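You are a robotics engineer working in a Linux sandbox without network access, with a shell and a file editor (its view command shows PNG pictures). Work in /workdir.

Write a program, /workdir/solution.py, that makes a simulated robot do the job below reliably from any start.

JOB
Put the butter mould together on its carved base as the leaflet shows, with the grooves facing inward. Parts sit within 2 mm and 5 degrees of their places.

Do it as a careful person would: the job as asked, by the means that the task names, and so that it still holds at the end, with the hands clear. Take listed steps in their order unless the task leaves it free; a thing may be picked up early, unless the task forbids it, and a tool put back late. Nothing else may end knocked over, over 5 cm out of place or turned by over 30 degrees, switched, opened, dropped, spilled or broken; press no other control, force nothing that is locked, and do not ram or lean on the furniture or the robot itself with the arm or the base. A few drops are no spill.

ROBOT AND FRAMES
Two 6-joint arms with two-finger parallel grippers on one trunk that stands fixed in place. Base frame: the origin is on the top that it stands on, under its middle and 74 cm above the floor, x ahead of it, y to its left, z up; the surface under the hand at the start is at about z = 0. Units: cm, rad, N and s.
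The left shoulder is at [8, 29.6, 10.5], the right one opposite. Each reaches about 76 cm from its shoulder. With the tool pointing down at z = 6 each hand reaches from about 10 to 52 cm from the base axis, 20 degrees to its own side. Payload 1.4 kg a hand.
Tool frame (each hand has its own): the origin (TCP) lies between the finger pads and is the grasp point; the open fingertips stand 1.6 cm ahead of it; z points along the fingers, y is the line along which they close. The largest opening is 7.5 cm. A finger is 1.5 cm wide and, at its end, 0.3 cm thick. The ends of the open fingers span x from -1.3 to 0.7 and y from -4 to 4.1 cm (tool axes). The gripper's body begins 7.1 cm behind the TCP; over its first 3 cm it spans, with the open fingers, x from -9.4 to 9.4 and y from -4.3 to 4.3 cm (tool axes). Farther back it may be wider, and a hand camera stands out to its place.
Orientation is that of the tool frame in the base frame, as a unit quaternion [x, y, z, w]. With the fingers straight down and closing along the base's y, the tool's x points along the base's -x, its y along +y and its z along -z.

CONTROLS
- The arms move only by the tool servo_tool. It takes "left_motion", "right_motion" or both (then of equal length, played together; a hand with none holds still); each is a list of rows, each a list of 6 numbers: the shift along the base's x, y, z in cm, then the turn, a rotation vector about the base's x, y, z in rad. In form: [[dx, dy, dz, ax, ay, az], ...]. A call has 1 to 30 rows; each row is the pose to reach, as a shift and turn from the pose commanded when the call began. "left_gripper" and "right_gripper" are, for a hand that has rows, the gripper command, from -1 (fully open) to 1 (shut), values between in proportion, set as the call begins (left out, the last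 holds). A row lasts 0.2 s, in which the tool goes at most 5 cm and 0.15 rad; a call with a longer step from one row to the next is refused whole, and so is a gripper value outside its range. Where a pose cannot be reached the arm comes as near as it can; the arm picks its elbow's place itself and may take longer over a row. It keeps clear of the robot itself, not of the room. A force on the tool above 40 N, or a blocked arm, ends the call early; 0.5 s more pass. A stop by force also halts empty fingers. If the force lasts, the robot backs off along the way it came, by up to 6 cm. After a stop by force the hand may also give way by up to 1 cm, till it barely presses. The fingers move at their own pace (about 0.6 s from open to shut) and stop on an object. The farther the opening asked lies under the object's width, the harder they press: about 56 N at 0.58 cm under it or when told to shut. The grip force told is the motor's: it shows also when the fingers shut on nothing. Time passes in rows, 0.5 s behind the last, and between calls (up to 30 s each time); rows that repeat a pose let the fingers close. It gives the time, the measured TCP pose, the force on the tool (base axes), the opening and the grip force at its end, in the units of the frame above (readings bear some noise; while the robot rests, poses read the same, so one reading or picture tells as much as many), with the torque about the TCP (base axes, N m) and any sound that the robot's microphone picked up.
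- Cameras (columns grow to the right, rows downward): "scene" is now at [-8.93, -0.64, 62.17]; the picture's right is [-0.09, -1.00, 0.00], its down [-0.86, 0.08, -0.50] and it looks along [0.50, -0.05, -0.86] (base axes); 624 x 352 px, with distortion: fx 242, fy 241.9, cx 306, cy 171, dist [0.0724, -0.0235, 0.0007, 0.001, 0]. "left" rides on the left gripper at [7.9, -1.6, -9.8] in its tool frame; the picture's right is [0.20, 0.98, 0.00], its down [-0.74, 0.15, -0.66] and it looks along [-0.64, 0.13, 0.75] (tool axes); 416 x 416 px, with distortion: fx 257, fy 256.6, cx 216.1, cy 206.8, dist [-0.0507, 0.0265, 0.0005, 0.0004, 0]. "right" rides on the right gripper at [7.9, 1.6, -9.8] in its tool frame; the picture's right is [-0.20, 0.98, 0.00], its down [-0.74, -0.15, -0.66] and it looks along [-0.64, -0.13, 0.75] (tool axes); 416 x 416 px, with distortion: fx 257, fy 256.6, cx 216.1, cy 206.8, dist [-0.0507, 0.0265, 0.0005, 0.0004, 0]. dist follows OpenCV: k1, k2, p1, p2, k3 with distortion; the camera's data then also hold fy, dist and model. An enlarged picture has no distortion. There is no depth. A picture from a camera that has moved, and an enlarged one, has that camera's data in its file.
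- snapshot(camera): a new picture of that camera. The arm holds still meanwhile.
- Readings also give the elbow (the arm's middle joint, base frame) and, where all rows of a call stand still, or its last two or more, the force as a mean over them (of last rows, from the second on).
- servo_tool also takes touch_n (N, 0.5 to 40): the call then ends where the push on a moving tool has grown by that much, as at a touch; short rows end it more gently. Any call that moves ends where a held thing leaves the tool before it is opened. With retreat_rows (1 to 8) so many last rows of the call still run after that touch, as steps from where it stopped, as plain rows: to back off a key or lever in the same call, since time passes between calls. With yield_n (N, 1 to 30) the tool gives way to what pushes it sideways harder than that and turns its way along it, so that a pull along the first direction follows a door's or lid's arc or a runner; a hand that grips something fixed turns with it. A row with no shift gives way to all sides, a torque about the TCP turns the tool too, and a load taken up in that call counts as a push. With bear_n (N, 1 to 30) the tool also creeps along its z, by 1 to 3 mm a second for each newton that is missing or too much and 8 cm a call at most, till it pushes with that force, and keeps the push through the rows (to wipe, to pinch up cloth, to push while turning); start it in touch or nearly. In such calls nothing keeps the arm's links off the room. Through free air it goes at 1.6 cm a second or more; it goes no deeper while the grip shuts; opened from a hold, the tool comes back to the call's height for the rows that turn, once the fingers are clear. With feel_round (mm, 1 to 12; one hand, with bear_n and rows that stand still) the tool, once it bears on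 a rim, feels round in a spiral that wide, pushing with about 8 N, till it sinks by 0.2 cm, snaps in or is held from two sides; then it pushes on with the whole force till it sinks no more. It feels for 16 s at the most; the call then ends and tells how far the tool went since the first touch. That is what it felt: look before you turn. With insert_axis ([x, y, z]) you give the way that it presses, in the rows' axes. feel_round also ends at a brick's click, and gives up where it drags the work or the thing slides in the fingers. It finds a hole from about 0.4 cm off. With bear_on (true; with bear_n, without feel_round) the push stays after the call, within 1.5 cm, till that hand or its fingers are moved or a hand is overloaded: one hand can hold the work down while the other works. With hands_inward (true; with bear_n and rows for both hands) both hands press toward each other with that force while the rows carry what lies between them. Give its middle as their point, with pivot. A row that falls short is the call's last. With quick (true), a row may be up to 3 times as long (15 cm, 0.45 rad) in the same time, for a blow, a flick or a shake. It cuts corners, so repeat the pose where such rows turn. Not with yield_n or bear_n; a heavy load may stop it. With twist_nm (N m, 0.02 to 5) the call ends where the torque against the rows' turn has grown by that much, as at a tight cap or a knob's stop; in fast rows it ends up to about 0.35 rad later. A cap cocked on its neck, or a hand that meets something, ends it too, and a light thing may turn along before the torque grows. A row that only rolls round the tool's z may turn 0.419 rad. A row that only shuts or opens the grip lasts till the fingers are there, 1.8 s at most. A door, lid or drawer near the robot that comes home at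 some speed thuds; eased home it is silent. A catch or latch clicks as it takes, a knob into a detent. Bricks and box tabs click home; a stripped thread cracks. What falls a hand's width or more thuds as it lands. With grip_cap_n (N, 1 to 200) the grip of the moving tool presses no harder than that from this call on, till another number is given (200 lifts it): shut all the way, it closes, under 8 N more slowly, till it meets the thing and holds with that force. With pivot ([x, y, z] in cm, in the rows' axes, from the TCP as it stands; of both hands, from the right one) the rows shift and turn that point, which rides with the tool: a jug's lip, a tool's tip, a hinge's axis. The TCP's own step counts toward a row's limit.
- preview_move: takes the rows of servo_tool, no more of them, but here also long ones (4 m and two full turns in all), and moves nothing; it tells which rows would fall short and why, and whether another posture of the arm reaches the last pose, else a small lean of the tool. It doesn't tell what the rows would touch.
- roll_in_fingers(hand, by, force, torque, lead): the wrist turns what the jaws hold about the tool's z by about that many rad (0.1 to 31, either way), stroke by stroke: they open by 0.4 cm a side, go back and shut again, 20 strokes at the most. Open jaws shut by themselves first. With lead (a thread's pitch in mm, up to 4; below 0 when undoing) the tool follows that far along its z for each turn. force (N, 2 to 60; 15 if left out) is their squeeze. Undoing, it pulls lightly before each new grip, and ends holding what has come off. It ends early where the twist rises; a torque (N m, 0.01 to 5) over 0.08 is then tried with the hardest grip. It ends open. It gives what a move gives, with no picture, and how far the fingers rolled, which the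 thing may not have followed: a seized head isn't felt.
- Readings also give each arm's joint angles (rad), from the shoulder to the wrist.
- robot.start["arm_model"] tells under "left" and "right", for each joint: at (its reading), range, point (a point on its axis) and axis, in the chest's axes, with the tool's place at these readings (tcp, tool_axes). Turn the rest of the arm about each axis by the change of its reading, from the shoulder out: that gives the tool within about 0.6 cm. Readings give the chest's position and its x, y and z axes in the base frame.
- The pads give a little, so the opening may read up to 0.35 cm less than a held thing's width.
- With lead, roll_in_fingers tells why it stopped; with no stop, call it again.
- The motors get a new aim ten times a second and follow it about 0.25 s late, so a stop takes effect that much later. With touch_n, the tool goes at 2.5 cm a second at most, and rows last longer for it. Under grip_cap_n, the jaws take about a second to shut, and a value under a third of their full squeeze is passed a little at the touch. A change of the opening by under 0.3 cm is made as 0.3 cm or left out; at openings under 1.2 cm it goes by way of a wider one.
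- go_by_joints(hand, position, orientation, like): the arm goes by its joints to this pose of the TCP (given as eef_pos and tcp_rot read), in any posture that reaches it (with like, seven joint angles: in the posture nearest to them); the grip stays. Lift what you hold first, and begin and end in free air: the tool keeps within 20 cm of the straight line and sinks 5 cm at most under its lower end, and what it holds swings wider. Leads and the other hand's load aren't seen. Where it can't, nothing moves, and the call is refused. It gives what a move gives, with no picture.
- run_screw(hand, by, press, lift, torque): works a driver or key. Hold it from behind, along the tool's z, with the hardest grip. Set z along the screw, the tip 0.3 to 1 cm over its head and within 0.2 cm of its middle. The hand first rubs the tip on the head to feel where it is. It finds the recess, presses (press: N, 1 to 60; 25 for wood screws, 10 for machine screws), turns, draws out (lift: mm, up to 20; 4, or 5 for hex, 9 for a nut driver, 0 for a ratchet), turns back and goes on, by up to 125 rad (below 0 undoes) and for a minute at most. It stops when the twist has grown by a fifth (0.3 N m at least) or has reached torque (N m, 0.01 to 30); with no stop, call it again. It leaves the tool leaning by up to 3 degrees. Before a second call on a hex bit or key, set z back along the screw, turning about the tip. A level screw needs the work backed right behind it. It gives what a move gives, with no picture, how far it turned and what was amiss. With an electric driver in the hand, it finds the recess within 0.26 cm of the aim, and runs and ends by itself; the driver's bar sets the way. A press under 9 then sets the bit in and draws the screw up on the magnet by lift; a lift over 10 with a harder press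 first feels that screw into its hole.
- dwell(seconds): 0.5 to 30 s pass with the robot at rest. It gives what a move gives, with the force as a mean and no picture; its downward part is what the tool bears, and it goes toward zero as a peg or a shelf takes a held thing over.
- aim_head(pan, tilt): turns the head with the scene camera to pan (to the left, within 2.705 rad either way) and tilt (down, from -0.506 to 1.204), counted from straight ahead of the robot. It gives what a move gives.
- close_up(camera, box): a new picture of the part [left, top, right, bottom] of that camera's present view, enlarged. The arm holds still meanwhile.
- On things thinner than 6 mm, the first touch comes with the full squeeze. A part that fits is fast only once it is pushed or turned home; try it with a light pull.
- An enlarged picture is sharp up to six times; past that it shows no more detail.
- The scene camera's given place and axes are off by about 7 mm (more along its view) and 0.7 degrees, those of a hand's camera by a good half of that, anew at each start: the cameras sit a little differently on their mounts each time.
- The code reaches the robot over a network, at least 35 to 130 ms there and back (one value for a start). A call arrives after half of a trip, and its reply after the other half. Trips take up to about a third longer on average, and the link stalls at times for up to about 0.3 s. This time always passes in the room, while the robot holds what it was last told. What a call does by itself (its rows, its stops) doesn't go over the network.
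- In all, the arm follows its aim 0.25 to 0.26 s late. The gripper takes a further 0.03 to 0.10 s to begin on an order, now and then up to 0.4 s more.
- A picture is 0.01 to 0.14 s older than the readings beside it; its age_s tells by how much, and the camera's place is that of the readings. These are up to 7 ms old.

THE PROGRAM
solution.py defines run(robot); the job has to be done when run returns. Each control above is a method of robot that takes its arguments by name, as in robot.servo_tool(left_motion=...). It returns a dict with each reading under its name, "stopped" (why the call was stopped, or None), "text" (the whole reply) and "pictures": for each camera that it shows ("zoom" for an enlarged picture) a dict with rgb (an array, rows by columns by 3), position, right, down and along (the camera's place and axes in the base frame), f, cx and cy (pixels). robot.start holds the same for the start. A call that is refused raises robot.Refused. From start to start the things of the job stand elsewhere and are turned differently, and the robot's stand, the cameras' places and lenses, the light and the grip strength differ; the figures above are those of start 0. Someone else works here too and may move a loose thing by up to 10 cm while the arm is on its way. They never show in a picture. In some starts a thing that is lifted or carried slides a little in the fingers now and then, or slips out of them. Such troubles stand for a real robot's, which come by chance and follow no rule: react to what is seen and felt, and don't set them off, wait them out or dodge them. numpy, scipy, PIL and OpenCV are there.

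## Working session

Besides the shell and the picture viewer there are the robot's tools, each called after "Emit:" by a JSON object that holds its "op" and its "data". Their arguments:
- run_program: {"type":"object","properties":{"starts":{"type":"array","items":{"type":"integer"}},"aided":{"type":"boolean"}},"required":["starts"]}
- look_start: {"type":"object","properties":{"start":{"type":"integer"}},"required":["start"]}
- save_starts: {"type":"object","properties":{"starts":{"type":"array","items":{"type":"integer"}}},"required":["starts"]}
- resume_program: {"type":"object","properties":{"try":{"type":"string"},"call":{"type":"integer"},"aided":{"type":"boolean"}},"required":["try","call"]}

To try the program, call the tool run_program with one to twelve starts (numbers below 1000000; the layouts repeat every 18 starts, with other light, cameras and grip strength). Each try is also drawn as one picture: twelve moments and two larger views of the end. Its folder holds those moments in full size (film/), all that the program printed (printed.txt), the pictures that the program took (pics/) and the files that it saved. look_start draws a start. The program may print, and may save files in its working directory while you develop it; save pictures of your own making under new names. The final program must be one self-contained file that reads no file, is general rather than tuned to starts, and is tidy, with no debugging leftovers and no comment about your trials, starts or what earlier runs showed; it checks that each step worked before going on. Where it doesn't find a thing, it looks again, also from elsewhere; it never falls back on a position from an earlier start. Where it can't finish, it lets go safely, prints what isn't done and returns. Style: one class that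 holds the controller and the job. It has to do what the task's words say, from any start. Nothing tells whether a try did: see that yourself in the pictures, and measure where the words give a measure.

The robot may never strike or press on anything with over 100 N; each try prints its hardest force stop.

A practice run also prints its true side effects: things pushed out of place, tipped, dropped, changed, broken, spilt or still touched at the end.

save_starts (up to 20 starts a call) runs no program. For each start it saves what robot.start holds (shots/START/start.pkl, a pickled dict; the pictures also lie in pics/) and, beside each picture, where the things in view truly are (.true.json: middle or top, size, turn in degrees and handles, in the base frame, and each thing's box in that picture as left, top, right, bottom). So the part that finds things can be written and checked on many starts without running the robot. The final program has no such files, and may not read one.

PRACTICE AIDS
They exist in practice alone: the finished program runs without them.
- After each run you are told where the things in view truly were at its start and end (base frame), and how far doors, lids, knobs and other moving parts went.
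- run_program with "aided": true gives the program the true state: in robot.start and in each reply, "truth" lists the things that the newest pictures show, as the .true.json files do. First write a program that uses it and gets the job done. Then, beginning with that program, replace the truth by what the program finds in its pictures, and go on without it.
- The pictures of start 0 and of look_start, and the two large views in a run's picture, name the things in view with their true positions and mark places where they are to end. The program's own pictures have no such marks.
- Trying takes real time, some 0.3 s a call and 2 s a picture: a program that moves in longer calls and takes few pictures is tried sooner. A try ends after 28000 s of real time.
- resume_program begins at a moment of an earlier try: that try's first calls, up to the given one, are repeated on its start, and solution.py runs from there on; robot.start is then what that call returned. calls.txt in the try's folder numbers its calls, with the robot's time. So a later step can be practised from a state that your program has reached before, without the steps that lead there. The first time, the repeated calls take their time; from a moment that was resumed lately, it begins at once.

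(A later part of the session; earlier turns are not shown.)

```bash
cd /workdir && cat src/m_core.py src/n_survey.py
```

```text
# ---------------------------------------------------------------- the controller and the job

COUNTS = {"base": 1, "plunger": 1, "side": 2, "board": 2, "tie": 2}
FOLDED = np.array([0, -0.5, 0, 1.45, 0, 0])
HEADROOM = 8.5
REGRIP = 7.0
ROUNDS = 24
FIRST_DOUBT = np.diag(np.repeat([1.2, 0.02, 0.03], [3, 3, 6]) ** 2)
SHAKE = np.array([0.012, 0.012, -0.012, 0.02, -0.02, 0.02])


class MouldBuilder:
    """Drives both arms and the cameras, and does the job. A step that fails raises RuntimeError."""

    def __init__(self, robot):
        self.robot, self.readings = robot, robot.start
        self.troubles = (RuntimeError, ValueError, IndexError, robot.Refused)
        self.chance = np.random.default_rng(1)
        self.arms = [self.new_arm(name) for name in SHOULDERS]
        self.head = Record(pose=np.eye(4), tint=TABLE_TINT, aim=robot.start["head pan, tilt"], wide=None)
        self.parts, self.riders, self.room, self.failed_grips = [], [], [], []
        self.table = self.bare = self.first_place = self.last_grip = None

    # ------------------------------------------------------------ arms

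    def new_arm(self, name):
        """root and bias correct the readings to where the arm truly is; doubt is their covariance."""
        home, aim, picture = pose(SHOULDERS[name]), self.read_pose(name), self.readings["pictures"][name]
        arm = Record(name=name, home=home, aim=aim, root=home, bias=np.zeros(6), load=None, opening=FULL_OPENING,
                     doubt=FIRST_DOUBT, sag=np.zeros(6), lost=False, tint=TABLE_TINT,
                     looked_from=posture(home, aim), mount=inverse(aim) @ camera_pose(picture), mount_fit=0)
        self.calibrate(arm, picture)
        return arm

    def calibrate(self, arm, picture):
        mount, share = true_mount(picture, arm.mount, self.width(arm))
        if share > max(arm.mount_fit, 0.4):
            arm.mount, arm.mount_fit = mount, share

    def read_pose(self, name):
        return pose(self.readings[f"{name}_eef_pos"], Rotation.from_quat(self.readings[f"{name}_tcp_rot"]).as_matrix())

    def width(self, arm):
        return self.readings[f"{arm.name}_gripper_width"]

    def angles(self, arm):
        return posture(arm.home, self.read_pose(arm.name))

    def frames(self, arm, angles=None):
        return chain(arm.root, (self.angles(arm) if angles is None else angles) + arm.bias)

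    def tool(self, arm):
        return self.frames(arm)[6]

    def angles_for(self, arm, tools):
        return posture(arm.root, tools) - arm.bias

    def body(self, arm):
        frames = self.frames(arm)
        return [Record(pose=frames[6], shape=PAWS)] + [Record(pose=frames[k], shape=s) for k, s in LIMBS.items()]

    def fixtures(self):
        return POLE + [Record(pose=arm.home, shape=FOOT) for arm in self.arms]

    def room_for(self, arm, angles, opening, grip=None, without=None, floor=0.0, others=True):
        """The free distance round the arm in each posture. grip is a load's shape and pose in the hand."""
        frames = self.frames(arm, angles)
        other = next(other for other in self.arms if other is not arm)
        parts = [part for part in self.parts if part is not without and part is not arm.load]
        things = self.room + POLE + parts + (self.body(other) if others else [])
        spheres = np.r_[LIMB_BALLS[6], finger_balls(opening)]
        if grip is not None:
            load = balls(grip.shape, 0.1)
            spheres = np.r_[spheres, np.c_[carry(grip.pose, load[:, :3]), load[:, 3]]]
        free = [clearance(frames[:, 6], spheres, things + self.fixtures()[len(POLE):], floor),
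                clearance(inverse(frames[:, 1]) @ frames[:, 6], spheres, [Record(pose=np.eye(4), shape=LIMBS[1])]) + 1]
        free += [clearance(frames[:, k], LIMB_BALLS[k], things) for k in (1, 2, 3)]
        return np.min(free, 0)

    def room_now(self, arm, angles, floor=0.0):
        if arm.load is None:
            return self.room_for(arm, angles, arm.opening, floor=floor)
        return self.room_for(arm, angles, self.width(arm), Record(shape=arm.load.shape, pose=arm.load.in_hand), floor=floor)

    # ------------------------------------------------------------ moving

    def command(self, arm, tools, **options):
        """Plays the read-frame poses as rows. Tells whether they all ran."""
        rows = [gap(tool, arm.aim).round(5).tolist() for tool in tools]
        reply = self.readings = self.robot.servo_tool(**{f"{arm.name}_motion": rows}, **options)
        complete = not reply["stopped"] and not any("out of reach" in key for key in reply)
        arm.aim = tools[-1] if complete else self.read_pose(arm.name)
        if arm.load is not None:
            arm.load.pose = self.tool(arm) @ arm.load.in_hand
            if self.width(arm) < arm.load.width - 0.55:
                self.forget(arm.load)
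                kind, arm.load = arm.load.kind, None
                raise RuntimeError(f"the {kind} slipped out of the fingers")
        return complete

    def drive(self, arm, goal, pace=3.5):
        """Moves the joints straight to the posture, by at most pace cm a row, easing in and out."""
        arm.sag = np.zeros(6)
        path = np.linspace(posture(arm.home, arm.aim), goal, 30)
        tools = chain(arm.home, path)[:, 6]
        steps = np.array([gap(b, a) for a, b in zip(tools, tools[1:])])
        effort = np.maximum(np.linalg.norm(steps[:, :3], axis=1), np.linalg.norm(steps[:, 3:], axis=1) * 26)
        done = np.r_[0, np.cumsum(effort + 1e-9)] / pace
        count = int(done[-1]) + 1
        marks = np.r_[0.4, np.arange(count) + 1.2, count + 0.6] / (count + 0.6) * done[-1]
        rows = np.stack([np.interp(marks, done, column) for column in path.T], -1)
        for part in np.array_split(chain(arm.home, rows)[:, 6], -(-len(rows) // 20)):
            if not self.command(arm, part):
                raise RuntimeError(f"the {arm.name} arm was stopped: {self.readings['stopped'] or 'out of reach'}")

    def route(self, arm, goal, margin, floor):
        """Postures that lead to the goal in straight joint moves that keep the margin, where the ends allow it."""
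        ends = np.array([self.angles(arm), goal])
        allowed = self.room_now(arm, ends, floor) - 0.15

        def passable(first, second):
            line = np.linspace(first, second, int(norm((second - first) * SWEEP) / 1.5) + 2)
            away = np.linalg.norm((line[:, None] - ends) * SWEEP, axis=2)
            needed = np.minimum((allowed + 0.15 * np.maximum(away - 12, 0)).min(1), margin)
            return (self.room_now(arm, line, floor) >= needed).all()

        if passable(*ends):
            return [goal]
        shares = self.chance.uniform(-0.3, 1.3, (400, 1)).clip(0, 1)
        scatter = self.chance.normal((0, -0.5, 0.1, 0, 0, 0), (0.4, 0.6, 0.6, 0.4, 0.3, 0.4), (400, 6))
        nodes = ends[0] + (ends[1] - ends[0]) * shares + scatter * self.chance.uniform(0.05, 1, (400, 1))
        nodes = nodes[leeway(nodes) > 0.04]
        nodes = np.r_[ends, nodes[self.room_now(arm, nodes, floor) > min(allowed.min() + 1, margin)][:150]]
        lengths = np.linalg.norm((nodes[:, None] - nodes) * SWEEP, axis=2) + 3
        lengths[0, 1] = lengths[1, 0] = 0
        checked = set()
        for _ in range(600):
            onward = dijkstra(lengths, indices=1, return_predecessors=True)[1]
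            if onward[0] < 0:
                break
            path = [0]
            while path[-1] != 1:
                path.append(onward[path[-1]])
            for a, b in zip(path, path[1:]):
                if (a, b) not in checked and not passable(nodes[a], nodes[b]):
                    lengths[a, b] = lengths[b, a] = 0
                    break
                checked.add((a, b))
            else:
                return nodes[path[1:]]
        raise RuntimeError(f"no free way for the {arm.name} arm")

    def travel(self, arm, goal, margin=2.0, floor=HEADROOM, pace=3.5):
        if not leeway(goal) >= 0:
            raise RuntimeError(f"out of the {arm.name} arm's reach")
        for stop in self.route(arm, goal, margin, floor):
            self.drive(arm, stop, pace)

    def raised(self, arm, tool, subject=None):
        """A posture close above the tool pose, over everything on the table and with the subject in view."""
        outward = unit((tool[:3, 3] - arm.root[:3, 3]) * (1, 1, 0))
        moves = np.array(list(itertools.product(np.arange(0, 19, 1.5), (0, 3, 7, 12), np.arange(-0.27, 0.9, 0.09))))
        tools = np.array([nudge(tool, np.r_[Z * up - outward * back, np.cross(outward, Z) * tilt])
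                          for up, back, tilt in moves])
        angles = self.angles_for(arm, tools)
        usable = leeway(angles) > 0.005
        if not usable.any():
            raise RuntimeError(f"the {arm.name} arm cannot rise")
        angles = angles[usable]
        costs = np.abs(moves[usable]) @ (0.3, 0.7, 10) + 100 * np.maximum(0.05 - leeway(angles), 0)
        if subject is not None:
            points = (inverse(tools[usable] @ arm.mount) @ subject.pose)[:, :3] @ np.c_[corners(subject.shape.bounds), [1] * 8].T
            costs += 30 * ramp(np.abs(points[:, :2]).max(1) / np.maximum(points[:, 2], 1), 0.6, 0.9).mean(1)
        return angles[np.argmin(costs - 10 * np.minimum(self.room_now(arm, angles, HEADROOM), 2.2))]

    def rise(self, arm):
        if self.room_now(arm, self.angles(arm)[None], HEADROOM)[0] < 1.5:
            self.travel(arm, self.raised(arm, self.tool(arm)), 1.0, 0.0, 2.0)

    def park(self, arm, azimuth=0.6):
        goal = FOLDED + np.eye(6)[0] * azimuth * np.sign(arm.home[1, 3])
        if norm(self.angles(arm) - goal) > 0.1:
            self.rise(arm)
            self.travel(arm, goal)

    def set_opening(self, arm, opening):
        self.command(arm, [arm.aim], **{f"{arm.name}_gripper": float(np.clip(1 - 2 * opening / FULL_OPENING, -1, 1))})
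        arm.opening = opening

    # ------------------------------------------------------------ the scene camera

    def scene_view(self, picture):
        self.head.tint = table_tint(picture["rgb"], self.head.tint)
        return veil(make_view(picture, self.head, camera_pose(picture), self.head.tint), self.robot_blocks())

    def turn_head(self, pan):
        """A wide view, with the head turned by pan from where it looks at the work."""
        aim = np.add(self.head.aim, (pan, 0))
        if norm(aim - self.readings["head pan, tilt"]) > 0.02:
            self.readings = self.robot.aim_head(pan=float(aim[0]), tilt=float(aim[1]))
        picture = self.robot.snapshot(camera="scene")["pictures"]["scene"]
        if self.head.wide is not None:
            motion = camera_pose(picture) @ inverse(self.head.wide.mount)
            self.head.pose = motion @ self.head.pose @ inverse(motion)
        self.head.wide = self.scene_view(picture)
        return self.head.wide

    def head_link(self):
        return link(self.head, None, self.head.pose, (0.5, 0.5, 0.5, 0.01, 0.01, 0.01), self.head.wide.mount[:3, 3])

    def zoom_box(self, box, power):
        """The box of the wide view, widened to the picture's proportions and enlarged by power at most."""
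        size = self.head.wide.size
        span = size * np.clip(((box[2:] - box[:2] + 10) / size).max(), 1 / power, 1)
        corner = np.clip((box[:2] + box[2:] - span) / 2, 0, size - span)
        return np.r_[corner, corner + span].astype(int)

    def zoom(self, box):
        return self.scene_view(self.robot.close_up(camera="scene", box=box.tolist())["pictures"]["zoom"])

    def robot_blocks(self):
        return self.fixtures() + [piece for arm in self.arms for piece in self.body(arm)]

    def standing(self):
        return [part for part in self.parts if part.in_hand is None]

    def map_room(self):
        """Finds the table, the walls and the leaflet."""
        views = [self.turn_head(pan) for pan in (0.6, -0.6, 0)]
        layers = np.any([map_layers(view, self.robot_blocks()) for view in views], 0)
        layers[..., 1:] &= ~layers[..., :1]
        rim = table_outline(layers)
        self.table = cv2.fillConvexPoly(np.zeros(layers.shape[:2], np.uint8), rim, 1)
        self.room = find_walls(layers, rim) + find_leaflet(layers, self.table)
        self.bare = cv2.morphologyEx(layers[..., 0].astype(np.uint8), cv2.MORPH_CLOSE, disc(2))
        self.bare &= cv2.erode(self.table, disc(6))

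    def on_the_table(self, view):
        """Where the view looks at the table within the arms' reach, and not at the leaflet."""
        places = ground_point(view, np.dstack(np.meshgrid(*map(np.arange, view.size))), 2)
        cells = ((places[..., :2] - MAP_CORNER) / CELL).astype(np.float32)
        inside = cv2.remap(self.table, cells[..., 0], cells[..., 1], cv2.INTER_NEAREST) > 0
        near = np.min([np.linalg.norm(places - arm.home[:3, 3], axis=-1) for arm in self.arms], 0) < 82
        faces = [block(thing.pose, (-21, 21, 0, 1, 0.5, 30)) for thing in self.room if thing.pose[2, 2] < 0.99]
        loads = [block(arm.load.pose, (arm.load.shape.bounds.T + (-2, 2)).ravel()) for arm in self.arms if arm.load]
        return inside & near & (silhouette(view, faces + loads) == 0)

    def missing(self):
        return [kind for kind, count in COUNTS.items() if sum(part.kind == kind for part in self.parts) < count]

    def close_views(self, wide):
        """Enlarged views of all the wood and brass that the wide view shows on the table."""
        tinted = (wide.red + 0.25 * wide.yellow > 0.17) & (wide.yellow > 0) & self.on_the_table(wide)
        boxes = []
        for patch in sorted(patches(wide, tinted, 4), key=lambda patch: -norm(patch.box[2:] - patch.box[:2])):
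            if not any((box[:2] < patch.box[:2] - 4).all() and (box[2:] > patch.box[2:] + 4).all() for box in boxes):
                boxes.append(self.zoom_box(patch.box, 3.5))
        return [self.zoom(box) for box in boxes]

    def identify(self, views):
        """Adds the parts that the views show and that aren't known yet."""
        found, sought = [], {kind: SHAPES[kind] for kind in self.missing()}
        if self.riders:
            sought["base"] = loaded_base(self.riders)
        for view in views:
            region, tried = self.on_the_table(view), []
            for _ in range(8):
                fresh = [patch for patch in patches(view, wood_left(view, self.parts + found) & region, 5)
                         if in_frame(view, patch.box.reshape(2, 2), 1).all()
                         and not any(norm(patch.box - box) < 8 for box in tried)]
                if not fresh:
                    break
                tried.append(fresh[0].box)
                part = spot(view, fresh[0], sought, self.parts + found)
                found += [part] if part else []
        for part in sorted(found, key=lambda part: (part.kind != "base", -part.share)):
            if part.kind in self.missing():
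                part.shape = SHAPES[part.kind]
                self.parts.append(part)
            while part.kind == "base" and self.riders:
                self.parts.append(self.riders.pop())
                self.parts[-1].pose = part.pose @ self.parts[-1].rest

    def search_seats(self, views):
        """Adds a missing part that has fallen into its seat."""
        kind = self.next_kind()
        for seat in self.free_seats(kind) if kind in self.missing() and self.named("base") else ():
            part = new_part(kind, seat)
            part.on_base, part.seat = True, seat
            self.parts.append(part)
            seen, share = self.measure_seat(part, views)
            if seen > 25 and share > 0.8:
                return self.check_seat(part, views)
            self.forget(part)

    def refit(self, views, reaches):
        parts = self.standing()
        result = fit(views, parts, [self.head_link()] + [self.part_link(part) for part in parts], reaches, 4)
        self.accept()
        return result

    def gone(self, wide):
        """The parts in whose places the wide view shows the table."""
        table = np.hypot(wide.red, wide.yellow) < 0.11
        masks = [(part, silhouette(wide, [part]) > 0) for part in self.standing()]
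        return [part for part, mask in masks if (table & mask).sum() > (0.25 if part.kind == "base" else 0.55) * mask.sum()]

    def watch(self):
        for part in self.gone(self.turn_head(0)):
            raise RuntimeError(f"a {part.kind} has been moved")

    def forget_moved(self, wide, views):
        """Forgets the parts that the pictures don't show in their places.

        It takes more to doubt a part that a hand's camera has clearly shown in its seat.
        """
        for part in sorted(self.gone(wide), key=lambda part: part.kind != "base"):
            self.forget(part)
        result = self.refit(views, (6, 4, 3, 2))
        for part in self.standing():
            if part.seat is None and doubted(result, part, 0.55):
                self.forget(part)
        for part in [part for part in self.parts if part.seat is not None]:
            unclear = doubted(result, part, CLEAN_FIT[part.kind] - 0.2 * part.proofs)
            if unclear or misfit(part.kind, part.rest, part.seat) > 1 + 0.2 * part.proofs:
                self.check_seat(part, views)

    def forget(self, part):
        """Drops what is known of a part's place. Parts that are seated on a forgotten base are kept as its riders."""
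        if part.kind == "base":
            self.riders += [other for other in self.parts if other.seat is not None]
            self.parts = [other for other in self.parts if not other.on_base]
        self.parts = [other for other in self.parts if other is not part]

    def survey(self):
        """Clears the view and finds all the parts."""
        for arm in self.arms:
            if self.table is None:
                self.drive(arm, FOLDED + np.eye(6)[0] * self.angles(arm)[0])
        for arm in self.arms:
            self.park(arm)
            if arm.lost:
                arm.root, arm.bias, arm.doubt, arm.lost = arm.home, np.zeros(6), FIRST_DOUBT, False
        if self.table is None:
            self.map_room()
        for pan in (0, 0.5, -0.5):
            wide = self.turn_head(pan)
            views = self.close_views(wide)
            self.forget_moved(wide, views)
            self.identify(views)
            self.refit(views, (3, 2, 2))
            self.search_seats(views)
            if not self.missing():
                break
        else:
            self.riders = self.riders[:-1]
            raise RuntimeError("cannot find: " + ", ".join(self.missing()))
        if pan:
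            self.turn_head(0)
        if self.first_place is None:
            self.first_place = self.base().pose
```

```bash
cd /workdir && cat src/o_plan.py src/p_look.py
```

```text
    # ------------------------------------------------------------ planning

    def named(self, kind):
        return [part for part in self.parts if part.kind == kind]

    def base(self):
        return self.named("base")[0]

    def effort(self, arm, stations, margin):
        """What it costs to pass through these sets of tool poses.

        It is more near the joints' limits, when slanted, and where the hand's camera looks past the table.
        """
        free = leeway(self.angles_for(arm, np.array(stations))).min(0)
        height, camera_height = stations[0][..., 2, 3], (stations[0] @ arm.mount)[..., 2, 3]
        costs = 60 * np.maximum(0.25 - free, 0) ** 2 + 200 * np.maximum(margin - free, 0) + 2 * (1 + stations[0][..., 2, 2])
        return np.where(free > 0.005, costs + np.maximum(1.5 * height - camera_height - 1.5, 0), np.inf)

    def access(self, arm, tools, openings, lift, without, margin):
        """What it costs to stand in each tool pose, to back off from it and to rise from it by lift."""
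        stations = [tools, backed_off(tools, HOVER), lifted(tools, lift)]
        costs = self.effort(arm, stations, margin)
        for opening, station in itertools.product(np.unique(openings), stations):
            chosen = np.flatnonzero(np.isfinite(costs) & (openings == opening))
            if len(chosen):
                free = self.room_for(arm, self.angles_for(arm, station[chosen]), opening, without=without, others=False)
                costs[chosen] += np.where(free > (-0.2 if arm.load else 0), 0.5 * np.maximum(1 - free, 0), np.inf)
        return costs

    def ways_to_take(self, arm, part, margin):
        """For each grip, the best tool pose and opening. Closing askew on a thin part turns it into line.

        Grips like those that have led to trouble cost more.
        """
        grips = GRIPS[part.kind]
        ways = Record(grips=grips, costs=np.full(len(grips.costs), np.inf), tools=grips.tools.copy(), openings=grips.widths + 0)
        others = [other for other in self.parts if other is not part] + self.room + self.fixtures()
        for twist in TWISTS:
            frames = np.array([swing(place, Z * twist * DEG) for place in carry(part.pose, grips.pads)]) @ part.pose
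            tools = frames @ grips.tools
            openings = np.minimum(opening_for(grips.widths) + abs(twist) / 12, FULL_OPENING)
            costs = self.access(arm, tools, openings, 2.0, None if twist else part, margin) + grips.costs
            if twist:
                free = (grips.widths < 2) & (clearance(frames, balls(part.shape, 0), others) > 0.5)
                costs += np.where(free, 3 + abs(twist) / 15, np.inf)
            for failed in self.failed_grips:
                steps = np.abs(tools - failed.tool)[:, :3]
                costs += 3 * (failed.arm is arm) * (steps[..., :3].max((1, 2)) < 0.3) * (steps[..., 3].max(1) < 2)
            better = costs < ways.costs
            ways.costs[better], ways.tools[better], ways.openings[better] = costs[better], tools[better], openings[better]
        return ways

    def seat_costs(self, arm, part, seats, grips, margin):
        """The cost of setting the part into each of the seats with each of the grips."""
        slant = 1 + grips.tools[:, 2, 2]
        over_side = (part.kind == "tie") & (np.abs(grips.tools[:, 1, 3]) > 2.2)
        own = np.where((slant < 0.55) & ~over_side, 8 * slant + 100 * np.maximum(slant - 0.22, 0) + 2 * grips.costs, np.inf)
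        return np.array([own + self.access(arm, lifted(self.base().pose @ seat, 0.1) @ grips.tools,
                                           grips.widths + 0.6, DEPTHS[part.kind] + 0.5, part, margin) for seat in seats])

    def resting_places(self, part):
        """Poses on bare table, where the part can be put down to be taken in another way."""
        cells = np.argwhere(cv2.erode(self.bare, disc(norm(part.shape.bounds[1, :2]) + 1)))[:, ::-1]
        places = cell_place(self.chance.permutation(cells))
        reach = np.min([np.linalg.norm(places - arm.root[:2, 3], axis=1) for arm in self.arms], 0)
        rests = [np.eye(3)]
        if part.rest[2, 2] < 0.9:
            rests += [part.rest[:3, :3], turn(TIPPED[part.kind]), turn(-TIPPED[part.kind])]
        frames = np.array([on_table(part.kind, turn(Z * self.chance.uniform(0, 7)) @ rests[k % len(rests)], place)
                           for k, place in enumerate(places[(reach > 16) & (reach < 55) & (places[:, 0] > 8)][:600])])
        frames = frames.reshape(-1, 4, 4)
        others = self.room + self.fixtures() + [other for other in self.parts if other is not part]
        return frames[clearance(frames, balls(part.shape, 0), others) > 4]

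    def rest_costs(self, arm, places, grips, margin):
        """The cost of each grip at each resting place, with only the table in the way.

        Places that are crowded, or close to the robot's body, cost more.
        """
        costs = np.full((len(places), len(grips.tools)), np.inf)
        spheres = np.r_[LIMB_BALLS[6], finger_balls(4)]
        stances = np.unique(places[:, 2].round(2), axis=0, return_inverse=True)[1].ravel()
        for stance in set(stances):
            rows = np.flatnonzero(stances == stance)
            free = np.flatnonzero(clearance(places[rows[0]] @ grips.tools, spheres, [], 0) > 0.02)
            tools = places[rows, None] @ grips.tools[free]
            costs[np.ix_(rows, free)] = self.effort(arm, [tools, lifted(tools, 4)], margin) + grips.costs[free]
        apart = np.min([np.linalg.norm(places[:, :2, 3] - part.pose[:2, 3], axis=1) for part in self.parts], 0)
        crowding = np.interp(apart, (8, 20, 60), (1.2, 0, 0.6)) + np.interp(places[:, 0, 3], (16, 24), (2, 0))
        return costs + crowding[:, None]

    def onward_costs(self, part, seats, places):
        """For each resting place, the cost of bringing the part on to a seat, by way of more such places if need be."""
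        grips = GRIPS[part.kind]
        resting = np.hstack([self.rest_costs(arm, places, grips, 0.12) for arm in self.arms])
        holding = np.hstack([self.seat_costs(arm, part, seats, grips, 0.08).min(0) for arm in self.arms])
        for _ in range(3):
            onward = (resting + holding).min(1)
            holding = np.minimum(holding, (resting + onward[:, None]).min(0, initial=np.inf) + REGRIP)
        return onward

    def plan(self, part, seats, arms, margin, direct=True):
        """The best way to bring the part to one of the seats or, failing that, to a resting place."""
        seats, turned = zip(*[(seat, same) for seat in seats for same in alike(part.kind, seat)])
        choices = []
        for arm in arms:
            if arm.load is part:
                choices.append((arm, Record(grips=present_grip(part), costs=[0], tools=[self.tool(arm)], openings=[0])))
            else:
                choices.append((arm, self.ways_to_take(arm, part, margin)))

        def best(arm, ways, costs, goals, labels):
            row, grip = np.unravel_index((costs + ways.costs).argmin(), costs.shape)
            return Record(cost=costs[row, grip] + ways.costs[grip], arm=arm, tool=ways.tools[grip], row=row,
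                          opening=ways.openings[grip], grip=ways.grips.tools[grip], width=ways.grips.widths[grip],
                          goal=goals[row], seat=labels[row])

        options = [best(arm, ways, self.seat_costs(arm, part, turned, ways.grips, margin), turned, seats)
                   for arm, ways in choices if direct]
        detour = part.kind != "base" and all(option.cost > REGRIP for option in options)
        places = self.resting_places(part) if detour else []
        if len(places):
            onward = self.onward_costs(part, turned, places)[:, None] + REGRIP
            for arm, ways in choices:
                costs = self.rest_costs(arm, places, ways.grips, margin) + onward
                for _ in range(30):
                    option = best(arm, ways, costs, places, [None] * len(places))
                    if self.access(arm, (option.goal @ option.grip)[None], np.array([option.width + 1]), 4, part, margin)[0] < np.inf:
                        options.append(option)
                        break
                    costs[option.row] = np.inf
        return min(options, key=lambda option: option.cost, default=Record(cost=np.inf))

    def awkwardness(self, frame):
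        """What the hardest seat costs, by reach alone, if the base stands in this pose."""
        arm, worst = min(self.arms, key=lambda arm: norm(arm.home[:3, 3] - frame[:3, 3])), 0
        for kind, seat in [(kind, seat) for kind in SEATS for seat in SEATS[kind]]:
            grips = GRIPS[kind].tools[(GRIPS[kind].tools[:, 2, 2] < -0.7) & (GRIPS[kind].costs < 0.9)]
            tools = np.array([frame @ same @ grips for same in alike(kind, seat)])
            costs = self.effort(arm, [tools, backed_off(tools, HOVER), lifted(tools, DEPTHS[kind] + 1)], 0.1)
            worst = max(worst, (costs + 8 * (1 + grips[:, 2, 2])).min())
        return min(worst, 20)

    def handier_place(self):
        """Where a seat is awkward to reach: a better pose for the empty base, close to where it first stood."""
        base = self.base()
        now = self.awkwardness(base.pose)
        if now < 2.5 or any(part.on_base for part in self.parts):
            return None
        others = self.room + self.fixtures() + [part for part in self.parts if part is not base]
        options = [(now - 1, None)]
        for shift, way, yaw in itertools.product((2, 3.6), np.arange(12) * 30 * DEG, np.arange(-20, 21, 10) * DEG):
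            place = nudge(self.first_place, np.r_[turn(Z * way) @ X * shift, Z * yaw])
            free = clearance(np.array([blend(base.pose, place, s) for s in (0.25, 0.5, 0.75, 1)]), balls(base.shape, 0), others)
            if free.min() > 1:
                options.append((self.awkwardness(place) + 0.05 * shift + 0.5 * abs(yaw) + 0.2 * (5 - free[-1]), place))
        return min(options, key=lambda option: option[0])[1]

    # ------------------------------------------------------------ the hand cameras

    def hand_view(self, arm):
        picture = self.robot.snapshot(camera=arm.name)["pictures"][arm.name]
        if arm.mount_fit < 0.7 and arm.load is None:
            self.calibrate(arm, picture)
        arm.tint = table_tint(picture["rgb"], arm.tint)
        hand = Record(pose=self.tool(arm))
        fingers = Record(pose=hand.pose, shape=hand_shape(self.width(arm)))
        return veil(make_view(picture, hand, arm.mount, arm.tint), [fingers], only=True)

    def scene_close(self, things):
        points = np.concatenate([carry(thing.pose, corners(thing.shape.bounds + [-Z, 3 * Z])) for thing in things])
        spots = project(self.head.wide, points)[0]
        return self.zoom(self.zoom_box(np.r_[spots.min(0), spots.max(0)], 5))

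    def sensitivity(self, arm):
        """How the tool moves with the arm's root and with each joint's bias."""
        frames = self.frames(arm)
        place = frames[6, :3, 3]
        joints = [np.r_[np.cross(frame[:3, axis], place - frame[:3, 3]), frame[:3, axis]] for frame, axis in zip(frames, AXES)]
        return np.c_[lever(place - arm.root[:3, 3]), np.transpose(joints)]

    def correct(self, arm, tool, covariance):
        """Shares the gap between the arm's model and the tool as seen among the root and the joints."""
        slope = self.sensitivity(arm)
        expected = slope @ arm.doubt @ slope.T
        gain = arm.doubt @ slope.T @ np.linalg.inv(expected)
        for _ in range(3):
            step = gain @ gap(tool, self.tool(arm))
            arm.root, arm.bias = nudge(arm.root, step[:6]), arm.bias + step[6:]
        arm.doubt = arm.doubt - gain @ (expected - covariance) @ gain.T

    def part_link(self, part, hand=None):
        if part.in_hand is not None:
            spin = 0.05 if part.kind == "plunger" else 0.008
            return link(part, hand, part.in_hand, (0.25, 0.05, 0.25, 0.008, 0.04, spin), carry(inverse(part.in_hand), PAD))
        if part.on_base:
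            return link(part, self.base(), part.rest, (0.08, 0.08, 0.05, 0.015, 0.015, 0.015))
        return table_link(part, 0.15 if part.kind == "base" else 0.3, 0.01 if part.kind == "base" else 0.03)

    def accept(self, hand=None):
        """Takes the fitted poses as what is expected from now on."""
        for part in self.parts:
            if part.in_hand is not None:
                part.in_hand = part.in_hand if hand is None else inverse(hand.pose) @ part.pose
            elif part.on_base:
                part.rest = inverse(self.base().pose) @ part.pose
            else:
                part.rest = on_table(part.kind, levelled(part.pose, part.rest), middle_of(part))

    def fit_hand(self, views, bond, reaches):
        links = [bond] + [self.part_link(part, bond.child) for part in self.parts] + [self.head_link()] * (len(views) - 1)
        return fit(views, self.parts, links, reaches)

    def lock_on(self, arm, views):
        """Fits the hand to the parts that stand in its view; first from where it should be, then from farther off."""
        hand, slope = views[0].carrier, self.sensitivity(arm)
        spread = slope @ arm.doubt @ slope.T
        blur = np.sqrt(np.trace(spread[:3, :3]) / 15 ** 2 + np.trace(spread[3:, 3:]))
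        bodies, held = self.parts + [hand, self.head], [arm.load] * (arm.load is not None)
        before, bond, outcomes = [body.pose for body in bodies], link(hand, None, hand.pose, spread), []
        for sweep in (0, 2 * blur + 0.05, 2 * blur + 0.15)[int(blur > 0.035):]:
            for body, frame in zip(bodies, before):
                body.pose = frame
            if sweep:
                turn_to_match(views[0], self.standing(), held, sweep)
                for part in held:
                    part.pose = hand.pose @ part.in_hand
            result = self.fit_hand(views, bond, (14, 9, 5, 3, 2) if sweep else (7, 4, 2.5, 2))
            seen, share = support(result, self.standing(), views[:1])
            self.note(arm, result, sweep)
            if bond.strain < 5 and (share > 0.5 or seen < 30):
                outcomes.append((seen * (share - 0.4), result, [body.pose for body in bodies]))
                if share > 0.72 or seen < 15:
                    break
        _, result, poses = max(outcomes, key=lambda outcome: outcome[0], default=(0, None, before))
        for body, frame in zip(bodies, poses):
            body.pose = frame
        return result

    def refind_load(self, arm, views, result):
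        """Seeks a load that has slid or swung in the fingers."""
        part, hand = arm.load, views[0].carrier
        trials = [hand.pose @ pose((x, 0, z)) @ swing(PAD, Y * angle) @ part.in_hand
                  for x, z in ((0, 0), (0, 0.8), (0.8, 0.3), (-0.8, 0.3)) for angle in (0, 0.25, -0.25, 0.5, -0.5)]
        refind(views, self.parts, part, trials, (0.4, 0.4, 0.4, 0.1, 0.1, 0.1), carry(inverse(part.in_hand), PAD))
        part.in_hand = inverse(hand.pose) @ part.pose
        return self.fit_hand(views, result.links[0], (4, 2.5, 2))

    def check_roll(self, tie, view):
        """A tie's bar looks alike from all sides. Its legs, seen along the bar, tell whether it has rolled over."""
        fitted, errors = tie.pose, []
        rolls = [swing(TIE_BAR, Y * angle * DEG) for angle in (0, 90, 180, 270)]
        for roll in rolls:
            refind([view], self.parts, tie, [fitted @ roll], np.repeat([0.4, 0.03], 3), TIE_BAR)
            errors.append(mismatch(view, tie, self.parts))
        tie.pose = fitted
        if min(errors) < min(errors[0] - 0.7, 3):
            rolled = on_table("tie", (tie.rest @ rolls[np.argmin(errors)])[:3, :3], (0, 0))
            bar, pixel = carry(rolled, TIE_BAR), project(self.head.wide, carry(tie.rest, TIE_BAR))[0]
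            tie.pose = tie.rest = pose(ground_point(self.head.wide, pixel, bar[2]) - bar) @ rolled
            raise RuntimeError("a tie has rolled over")

    def look(self, arm, subject, least_share=0.45):
        """Measures the hand and its load against the parts. The subject must be seen where it is expected."""
        moved = min(norm(self.angles(arm) - arm.looked_from), 1.0)
        arm.doubt = arm.doubt + np.diag(np.repeat([0.03 + 0.1 * moved, 0.0005, 0.002 + 0.005 * moved], [3, 3, 6]) ** 2)
        arm.looked_from = self.angles(arm)
        views = [self.hand_view(arm)]
        if subject.on_base or arm.load and subject is self.base():
            views.append(self.scene_close([self.base(), arm.load or subject]))
        result = self.lock_on(arm, views)
        if subject.kind == "tie" and not subject.on_base and arm.load is None:
            self.check_roll(subject, views[0])
        if result and arm.load and (doubted(result, arm.load, 0.4) or doubted(result, arm.load, 0.6, views[1:])):
            result = self.refind_load(arm, views, result)
            self.note(arm, result, -1)
        if result is None or doubted(result, subject, least_share):
            arm.lost = True
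            raise RuntimeError(f"the {arm.name} hand does not see the parts where they were")
        self.correct(arm, views[0].carrier.pose, result.covariance[:6, :6])
        self.accept(views[0].carrier)
        if arm.load is not None and doubted(result, arm.load, 0.4):
            raise RuntimeError(f"cannot tell how the {arm.load.kind} sits in the fingers")
        return views

    def note(self, *_):
        pass

    def measure_seat(self, part, views):
        """Fits a part that stands on the base, beginning at its seat. Gives its support."""
        middle = part.shape.bounds.mean(0)
        place = self.base().pose @ nearest(part.kind, part.seat, part.rest)
        axis = X if part.kind == "side" else Y
        trials = [lifted(place @ swing(middle, axis * angle), rise) for rise in (0, 0.4) for angle in (0, 0.35, -0.35)]
        for tried in (trials[:1], trials):
            seen, share = refind(views, self.parts, part, tried, (0.2, 0.2, 0.2, 0.025, 0.025, 0.08), middle, (5, 3, 2, 2))
            part.rest = inverse(self.base().pose) @ part.pose
            self.trace_seat(part, seen, share)
            if share > CLEAN_FIT[part.kind] and misfit(part.kind, part.rest, part.seat) < 1:
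                break
        return seen, share

    def check_seat(self, part, views):
        """A part keeps its seat only if the pictures show it there. Tells whether they show that clearly."""
        seen, share = self.measure_seat(part, views)
        if seen > 15 and share < 0.55:
            self.forget(part)
            raise RuntimeError(f"the {part.kind} is not in its place")
        if seen > 15 and misfit(part.kind, part.rest, part.seat) > 1:
            part.seat = None
        return part.seat is not None and share > CLEAN_FIT[part.kind]

    def trace_seat(self, *_):
        pass
```

```bash
cd /workdir && cat src/q_job.py; cat harness.py
```

```text
    # ------------------------------------------------------------ handling

    def aims(self, arm, tools):
        """The joint angles to command for the tool poses, with the arm's sag made up for."""
        angles = self.angles_for(arm, tools) + arm.sag
        if leeway(angles).min() < -0.05:
            raise RuntimeError(f"out of the {arm.name} arm's reach")
        return angles

    def play(self, arm, angles):
        """Plays small steps of the joints, after a move to the first posture if that is farther off."""
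        angles, sag = np.clip(angles, LOW, HIGH), arm.sag
        if norm((angles[0] - posture(arm.home, arm.aim)) * np.maximum(SWEEP, 30)) > 2.5:
            self.drive(arm, angles[0], 1.0)
        arm.sag = sag
        self.command(arm, chain(arm.home, angles)[:, 6])

    def glide(self, arm, goal, pace=1.0):
        """Moves the tool to the goal in a straight line."""
        start = self.tool(arm)
        step = gap(goal, start)
        count = min(int(max(norm(step[:3]), norm(step[3:]) * 20) / pace) + 2, 30)
        self.play(arm, self.aims(arm, np.array([blend(start, goal, (k + 1) / count) for k in range(count)])))

    def settle(self, arm, goal, size=1.0, free=False):
        """Works the joints to and fro round the goal, less and less, so that their friction lets them come to it."""
        angles = self.aims(arm, goal)
        self.play(arm, [angles + size * SHAKE * (1 - k / 8) * (-1) ** k for k in range(8) for _ in range(2)] + [angles])
        if free:
            arm.sag = 0.35 * arm.sag + 0.65 * np.clip(angles - self.angles(arm), -0.02, 0.02)

    def above(self, arm, tool):
        return self.tool(arm)[2, 3] - tool[2, 3]

    def lift(self, arm, height):
        """Raises the hand straight up, as far as the arm allows."""
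        tools = np.array([lifted(self.tool(arm), h) for h in np.linspace(0, height, 8)])
        within = np.cumprod(leeway(self.angles_for(arm, tools) + arm.sag) > 0.005).sum()
        if within > 1:
            self.glide(arm, tools[within - 1])

    def take(self, part, seats):
        choice = self.plan(part, seats, self.arms, 0.07)
        if choice.cost == np.inf:
            raise RuntimeError(f"no way to take the {part.kind}")
        arm, self.last_grip = choice.arm, choice
        for other in self.arms:
            if other is not arm:
                self.park(other)
        self.rise(arm)
        self.set_opening(arm, max(choice.opening, 5))
        self.travel(arm, self.raised(arm, choice.tool, part))
        self.watch()
        self.look(arm, part)
        choice = self.plan(part, seats, [arm], 0.04)
        if choice.cost == np.inf:
            raise RuntimeError(f"no way to take the {part.kind}")
        in_part = inverse(part.pose) @ choice.tool
        self.set_opening(arm, choice.opening)
        self.travel(arm, self.angles_for(arm, backed_off(choice.tool, HOVER)), 1.0, 0.0, 2.0)
        self.look(arm, part)
        self.glide(arm, backed_off(part.pose @ in_part, HOVER - 1))
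        self.glide(arm, part.pose @ in_part)
        self.settle(arm, part.pose @ in_part)
        self.trace('at grip', arm, part.pose @ in_part)
        self.set_opening(arm, 0)
        if abs(self.width(arm) - choice.width + 0.1) > 0.35:
            self.set_opening(arm, choice.opening)
            raise RuntimeError(f"the fingers missed the {part.kind}")
        height = DEPTHS[part.kind] + 1 if part.on_base else 2
        arm.load, part.width, part.in_hand = part, choice.width, inverse(choice.grip)
        part.on_base, part.seat, part.tries = False, None, 0
        self.lift(arm, height)
        return arm

    def trace(self, *_):
        pass

    def release(self, arm, spare):
        part, arm.load = arm.load, None
        part.in_hand = None
        self.set_opening(arm, min(part.width + spare, opening_for(part.width)))
        self.glide(arm, backed_off(self.tool(arm), HOVER))

    def put_down(self, arm, place):
        part = arm.load
        self.travel(arm, self.raised(arm, place @ inverse(part.in_hand)))
        self.watch()
        self.look(arm, part)
        self.travel(arm, self.angles_for(arm, lifted(place, 2.5) @ inverse(part.in_hand)), 1.0, 0.0, 2.0)
        self.look(arm, part)
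        self.lower(arm, place)
        self.look(arm, part)

    def let_go(self, arm):
        """Sets the load down on free table, by the arm's readings alone."""
        part, places = arm.load, self.resting_places(arm.load)
        place = places[self.rest_costs(arm, places, present_grip(part), 0.02).argmin()]
        self.rise(arm)
        self.travel(arm, self.raised(arm, place @ inverse(part.in_hand)))
        self.lower(arm, place)

    def lower(self, arm, place):
        """Sets the load on the table from close by."""
        part = arm.load
        self.glide(arm, lifted(place, 2) @ inverse(part.in_hand))
        for depth in (0.3, 0.8, 1.3):
            goal = lifted(place, -depth) @ inverse(part.in_hand)
            self.glide(arm, goal, 0.5)
            if self.above(arm, goal) > 0.4:
                break
        self.trace('put down', arm, place @ inverse(part.in_hand))
        part.pose = part.rest = on_table(part.kind, place[:3, :3], middle_of(part))
        self.release(arm, SPARE)

    def rim_offset(self, goal):
        """Once both sides stand: how far their upper rim is seen off its true place, beside the goal."""
        sides = [side for side in self.named("side") if side.seat is not None]
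        spots = [np.array([goal[0, 3], side.seat[1, 3], RIM]) for side in sides]
        offsets = [carry(side.rest @ inverse(side.seat), spot) - spot for side, spot in zip(sides, spots)]
        return np.mean(offsets, 0) * (1, 1, 0) if len(sides) == 2 else 0 * Z

    def insert(self, arm, seat, goal):
        """Sets the load into the seat, unless it proves to be held badly for that.

        A tie comes down a little outside its seat and slides in against the sides' steps.
        """
        part, base, depth = arm.load, self.base(), DEPTHS[arm.load.kind]
        outward = X * np.sign(goal[0, 3]) * 0.4 * (part.kind == "tie")

        def tool_at(height, shift=outward):
            return base.pose @ pose(shift + Z * height) @ goal @ inverse(part.in_hand)

        self.travel(arm, self.raised(arm, tool_at(depth + 1.2), base))
        self.watch()
        self.look(arm, base)
        self.travel(arm, self.angles_for(arm, tool_at(depth + 1.2)), 0.8, 0.0, 2.0)
        self.settle(arm, tool_at(depth + 1.2), free=True)
        self.look(arm, base)
        if self.seat_costs(arm, part, [goal], present_grip(part), 0.02).min() == np.inf:
            return
        for attempt in range(5):
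            shift = outward + self.chance.normal(0, 0.03 * attempt, 3) * (1, 1, 0)
            self.settle(arm, tool_at(depth + 0.45, shift + self.rim_offset(goal)), free=True)
            self.look(arm, base)
            self.trace('hover seen', arm, tool_at(depth + 0.45, shift + self.rim_offset(goal)))
            if self.enter(arm, tool_at(depth, shift + self.rim_offset(goal))) and self.push_home(arm, seat, tool_at, outward):
                break
            self.lift(arm, -self.above(arm, tool_at(depth + 0.8)))
        else:
            raise RuntimeError(f"the {part.kind} does not go in")
        part.on_base, part.seat, part.rest, part.pose = True, seat, goal, base.pose @ goal
        self.release(arm, 0.75)
        part.proofs += self.check_seat(part, self.look(arm, part, 0))

    def enter(self, arm, mouth):
        """Works the load down past the tool pose in which it meets the seat's mouth. Tells whether it went in."""
        angles = self.aims(arm, np.array([lifted(mouth, height) for height in np.linspace(0.4, -0.7, 20)]))
        self.play(arm, np.r_[angles + SHAKE * 0.8 * (-1) ** (np.arange(20)[:, None] // 2), angles[-1:]])
        self.trace('entered', arm, lifted(mouth, -0.7))
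        if self.above(arm, mouth) > -0.3:
            self.settle(arm, lifted(mouth, -0.7), 1.5)
            self.trace('wiggled', arm, lifted(mouth, -0.7))
        return self.above(arm, mouth) < -0.3

    def push_home(self, arm, seat, tool_at, outward):
        """Lowers a load that has entered its seat, as long as it follows. Tells whether the pictures show it there."""
        depth = DEPTHS[arm.load.kind]
        for height in np.linspace(depth - 0.7, -0.1, int(depth / 1.5) + 2)[1:]:
            self.glide(arm, tool_at(height), 0.4)
            if self.above(arm, tool_at(height)) > 1.2:
                return False
        for push in (0.4, 0.8):
            if outward.any() or push > 0.4:
                self.settle(arm, tool_at(-0.4 * push, -push * outward), 0.8)
            self.look(arm, self.base())
            self.trace('down seen', arm, tool_at(0, 0 * X))
            seen = inverse(self.base().pose) @ arm.load.pose
            error = misfit(arm.load.kind, seen, seat)
            if error < 2.5 if depth > 2 else error < 0.5 + push and seen[2, 3] - seat[2, 3] < 0.4:
                return True
        return False

    # ------------------------------------------------------------ the job

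    def free_seats(self, kind):
        return [seat for seat in SEATS[kind] if not any(part.seat is seat for part in self.parts)]

    def next_kind(self):
        return next((kind for kind in SEATS if self.free_seats(kind)), None)

    def choose(self, kind):
        """The next part to take, and the seats that it may go to. Parts of later steps come off the base first."""
        for later in itertools.takewhile(lambda other: other != kind, reversed(SEATS)):
            for part in self.named(later):
                if part.on_base:
                    return part, SEATS[later]
        loose, seats = [part for part in self.named(kind) if part.seat is None], self.free_seats(kind)
        if len(loose) == 1 or any(part.on_base for part in loose):
            return max(loose, key=lambda part: part.on_base), seats
        costs = np.minimum([[self.plan(part, [seat], self.arms, 0.07).cost for seat in seats] for part in loose], 100)
        index, seat = np.unravel_index((costs + 0.9 * costs[::-1, ::-1]).argmin(), (2, 2))
        return loose[index], [seats[seat]]

    def advance(self, kind):
        """Brings one part to its seat, or to a place on the table where it can be taken better."""
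        arm = next((arm for arm in self.arms if arm.load is not None), None)
        if arm is None:
            part, seats = self.choose(kind)
            arm = self.take(part, seats)
        else:
            part, seats = arm.load, self.free_seats(arm.load.kind)
            part.tries += 1
        choice = self.plan(part, seats, [arm], 0.02, part.kind == kind and part.tries < 2)
        if choice.cost == np.inf:
            raise RuntimeError(f"no way to bring the {part.kind} to its place")
        self.rise(arm)
        if choice.seat is None:
            self.put_down(arm, choice.goal)
        else:
            self.insert(arm, choice.seat, choice.goal)

    def withdraw(self):
        """Draws both hands up out of the work."""
        for arm in self.arms:
            if arm.load is not None and arm.load.kind == "base":
                self.lower(arm, arm.load.rest)
            elif self.room_now(arm, self.angles(arm)[None])[0] < 1:
                self.lift(arm, 3 if arm.load is None else DEPTHS[arm.load.kind] + 1)

    def give_up(self):
        """Sets down what the hands hold, draws them back and tells what is left to do."""
        for arm in self.arms * 3:
            try:
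                self.withdraw()
                if arm.load is not None:
                    self.let_go(arm)
                self.park(arm)
            except self.troubles as trouble:
                self.report(trouble)
        left = [f"{len(self.free_seats(kind))} x {kind}" for kind in SEATS if self.free_seats(kind)]
        print("Not done: " + (", ".join(left) or "the last check"))

    def build(self):
        for _ in range(ROUNDS):
            try:
                self.withdraw()
                self.survey()
                if self.next_kind() is None:
                    print("The butter mould is put together.")
                    return
                place = self.handier_place()
                if place is not None:
                    arm = self.take(self.base(), [inverse(self.base().pose) @ place])
                    self.lower(arm, place)
                    self.look(arm, self.base())
                for _ in range(20):
                    if self.next_kind() is not None:
                        self.advance(self.next_kind())
            except self.troubles as trouble:
                self.report(trouble)
                self.failed_grips += [self.last_grip] if self.last_grip else []
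                self.last_grip = None
        self.give_up()

    def report(self, trouble):
        print(trouble)
"""Development wrapper: logs calls, draws overlays."""
import sys
sys.path.insert(0,'/workdir')
from built import *
#TAIL
import pickle,time,traceback
np.set_printoptions(precision=2,suppress=True,linewidth=170)
def draw_marks(marks,scale):
    im=cv2.resize(marks.view.rgb,None,fx=scale,fy=scale,interpolation=cv2.INTER_CUBIC)
    for p,o,me in zip(marks.pixels,marks.open,marks.met):
        c=(90,90,255) if not o else (0,255,0) if me else (255,0,0)
        cv2.circle(im,tuple(np.round(((p+.5)*scale-.5)*8).astype(int)),8,c,-1,cv2.LINE_AA,3)
    return im
class Log:
    def __init__(s,r): s.r=r; s.start=r.start; s.Refused=r.Refused; s.log=[('start',{},r.start)]
    def __getattr__(s,n):
        def f(**kw):
            x=getattr(s.r,n)(**kw); s.log.append((n,kw,x)); return x
        return f
def fmt(g): return '['+' '.join(f'{v*10:.1f}' for v in g[:3])+' | '+' '.join(f'{np.degrees(v):.2f}' for v in g[3:])+']'
class Dev(MouldBuilder):
    out=None; count=0; folder='.'
    def say(s,*a):
        if s.out is None: s.out=open(s.folder+'/dev.txt','w')
        n=s.robot.i-1 if hasattr(type(s.robot),'replay') else len(s.robot.log)-1
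        print(n,f"{s.readings['time']:.0f}s",*a,file=s.out,flush=True)
    def note(s,arm,result,rough):
        s.count+=1
        hand=result.links[0]
        txt=f"  look{s.count} {arm.name[0]} sw={rough:.2f} hand{fmt(gap(hand.child.pose,hand.expected))} st={hand.strain:.1f} "
        txt+=' '.join(f"{p.kind}:{support(result,[p])[0]},{support(result,[p])[1]:.2f}" for p in s.parts if support(result,[p])[0]>10)
        if arm.load is not None: txt+=' load'+fmt(gap(inverse(hand.child.pose)@arm.load.pose@pose(carry(inverse(arm.load.in_hand),PAD)),arm.load.in_hand@pose(carry(inverse(arm.load.in_hand),PAD))))
        s.say(txt)
        ims=[draw_marks(m,2 if m.view.size[0]==416 else 832/352*.6) for m in result.found]
        if ims:
            h=max(i.shape[0] for i in ims)
            cv2.imwrite(f'{s.folder}/look{s.count:03d}.jpg',np.hstack([np.pad(i,((0,h-i.shape[0]),(0,0),(0,0))) for i in ims])[...,::-1])
    def look(s,arm,subject,*a,**k):
        if not hasattr(s,'snaps'): s.snaps={}
        n=s.robot.i-1 if hasattr(type(s.robot),'replay') else len(s.robot.log)-1
        w=s.head.wide; head=Record(**{**vars(s.head),'wide':None}); head.wide=Record(carrier=head,mount=w.mount,size=w.size,focal=w.focal,centre=w.centre,lens=w.lens)
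        s.snaps[s.count+1]=pickle.dumps((n,s.parts,s.arms,head,s.room,arm,subject,a,{k:v for k,v in s.readings.items() if k!='pictures'}))
        return super().look(arm,subject,*a,**k)
    def trace(s,what,arm,goal):
        g=gap(s.tool(arm),goal)
        if arm.load is not None:
            g=gap(arm.load.pose,goal@arm.load.in_hand); R=s.base().pose[:3,:3]; g=np.r_[g[:3]@R,g[3:]@R]
        s.say(what,fmt(g),'F',s.readings[arm.name+'_force'],'w',s.width(arm))
    def trace_seat(s,part,seen,share):
        m=pose(part.shape.bounds.mean(0)); s.say('seat',part.kind,seen,f'{share:.2f}',fmt(gap(part.rest@m,nearest(part.kind,part.seat,part.rest)@m)))
    def plan(s,part,seats,arms,margin,direct=True):
        o=super().plan(part,seats,arms,margin,direct)
        if o.cost==np.inf: s.say('plan',part.kind,'none'); return o
        s.say(f"plan {part.kind} at {part.pose[:2,3]} n={len(seats)} {o.arm.name} cost {o.cost:.1f} slant {np.degrees(np.arccos(np.clip(-o.grip[2,2],-1,1))):.0f} twist {np.degrees(gap(o.tool,part.pose@o.grip)[5]):.0f} pad {carry(o.grip,PAD)} ->",'seat' if o.seat is not None else 'rest',o.goal[:3,3])
        return o
    def report(s,t):
        s.say('TROUBLE',t); print(len(s.robot.log)-1,t)
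    def survey(s):
        try: super().survey()
        finally: s.say('survey:',' '.join(f"{p.kind}({middle_of(p)[0]:.1f},{middle_of(p)[1]:.1f},{middle_of(p)[2]:.1f})"+('S' if p.seat is not None else '' if p.pose[2,2]>.99 else f'T{np.degrees(np.arccos(p.pose[2,2])):.0f}') for p in s.parts))
class Drop(Dev):
    """Lets each kind of part fall once, soon after it is taken."""
    kinds=('side','board','tie','plunger'); top=7
    def take(s,part,seats):
        arm=super().take(part,seats)
        if not hasattr(s,'dropped'): s.dropped=set(); s.luck=np.random.default_rng(int(s.robot.start['pictures']['scene']['rgb'].sum()))
        if part.kind in s.kinds and part.kind not in s.dropped and (s.luck.random()<.5 or len(s.free_seats(part.kind))==1):
            s.dropped.add(part.kind)
            h=s.luck.uniform(1,s.top); step=np.r_[s.luck.normal(0,1,2),0,s.luck.normal(0,.15,3)]
            try: s.lift(arm,h); s.glide(arm,nudge(s.tool(arm),step))
            except RuntimeError: pass
            s.say('TEST drop',part.kind,round(h+2,1)); s.set_opening(arm,part.width+1); s.lift(arm,4); s.set_opening(arm,0)
        return arm
class Fall(Dev):
    """Lets the first part of each kind fall from about 10 cm, a little way toward the base."""
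    kinds=('side','board','tie','plunger')
    def take(s,part,seats):
        arm=super().take(part,seats)
        if not hasattr(s,'dropped'): s.dropped=set(); s.luck=np.random.default_rng(int(s.robot.start['pictures']['scene']['rgb'].sum()))
        if part.kind in s.kinds and part.kind not in s.dropped:
            s.dropped.add(part.kind)
            h=s.luck.uniform(6,10); way=unit((s.base().pose[:3,3]-part.pose[:3,3])*(1,1,0))*s.luck.uniform(0,6)
            try: s.lift(arm,h); s.glide(arm,nudge(s.tool(arm),np.r_[way,s.luck.normal(0,.1,3)]))
            except RuntimeError:
                if arm.load is None: raise
            s.say('TEST drop',part.kind,round(h+2,1)); s.set_opening(arm,part.width+1); s.lift(arm,3); s.set_opening(arm,0)
        return arm
    def report(s,t):
        super().report(t); s.same=getattr(s,'same',0)+1 if 'cannot find' in str(t) or 'no way' in str(t) else 0
        if s.same>=3: raise KeyError('stuck')
class FallTie(Fall):
    kinds=('tie',)
class Shift(Dev):
    """Spoils the beliefs: as if parts or the base had been moved, and as if loads had slid."""
    def dice(s):
        if not hasattr(s,'luck'): s.luck=np.random.default_rng(int(s.robot.start['pictures']['scene']['rgb'].sum())); s.done=set()
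        return s.luck
    def once(s,key,p):
        r=s.dice().random()<p and key not in s.done
        if r: s.done.add(key)
        return r
    def move(s,part):
        d=turn(Z*s.luck.uniform(0,7))@X*s.luck.uniform(1,9); m=pose(d)@swing(middle_of(part),Z*s.luck.normal(0,.2)*(s.luck.random()<.5))
        s.say('TEST move',part.kind,d)
        part.pose=part.rest=m@part.pose
        if part.kind=='base':
            for p in s.parts:
                if p.on_base: p.pose=part.pose@p.rest
    def take(s,part,seats):
        if not part.on_base and s.once('m'+part.kind,.4): s.move(part)
        arm=super().take(part,seats)
        if part.kind!='base' and s.once('s'+part.kind,.6):
            step=(s.luck.normal(0,.3),0,s.luck.normal(0,.3)); a=s.luck.normal(0,.15)
            s.say('TEST slide',part.kind,np.array(step),round(np.degrees(a)))
            part.in_hand=pose(step)@swing(PAD,Y*a)@part.in_hand
        return arm
    def insert(s,arm,seat,goal):
        if s.once('b'+arm.load.kind,.3): s.move(s.base())
        return super().insert(arm,seat,goal)
class Undo(Dev):
    """Once the ties are on: as if a board were seen out of its seat. Then, the plunger never goes in."""
    def advance(s,kind):
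        if kind=='plunger' and not hasattr(s,'undone'):
            s.undone=1; s.named('board')[0].seat=None; s.say('TEST unseat'); return
        return super().advance(kind)
class Quit(Dev):
    """Gives up while a part is held."""
    def insert(s,arm,seat,goal):
        if arm.load.kind=='board':
            s.travel(arm,s.raised(arm,s.base().pose@lifted(goal,7)@inverse(arm.load.in_hand),s.base()))
            s.give_up(); raise KeyError('quit')
        return super().insert(arm,seat,goal)
def go(robot,cls=Dev,job='build'):
    r=Log(robot); b=cls(r); t=time.time(); c=time.process_time()
    try: getattr(b,job)()
    except Exception: b.say(traceback.format_exc()); print(traceback.format_exc()[-400:])
    print('calls',len(r.log),'real',round(time.time()-t),'cpu',round(time.process_time()-c),'seated',sum(p.seat is not None for p in b.parts))
    pickle.dump(r.log,open('log.pkl','wb')); pickle.dump(getattr(b,'snaps',{}),open('snaps.pkl','wb'))
```

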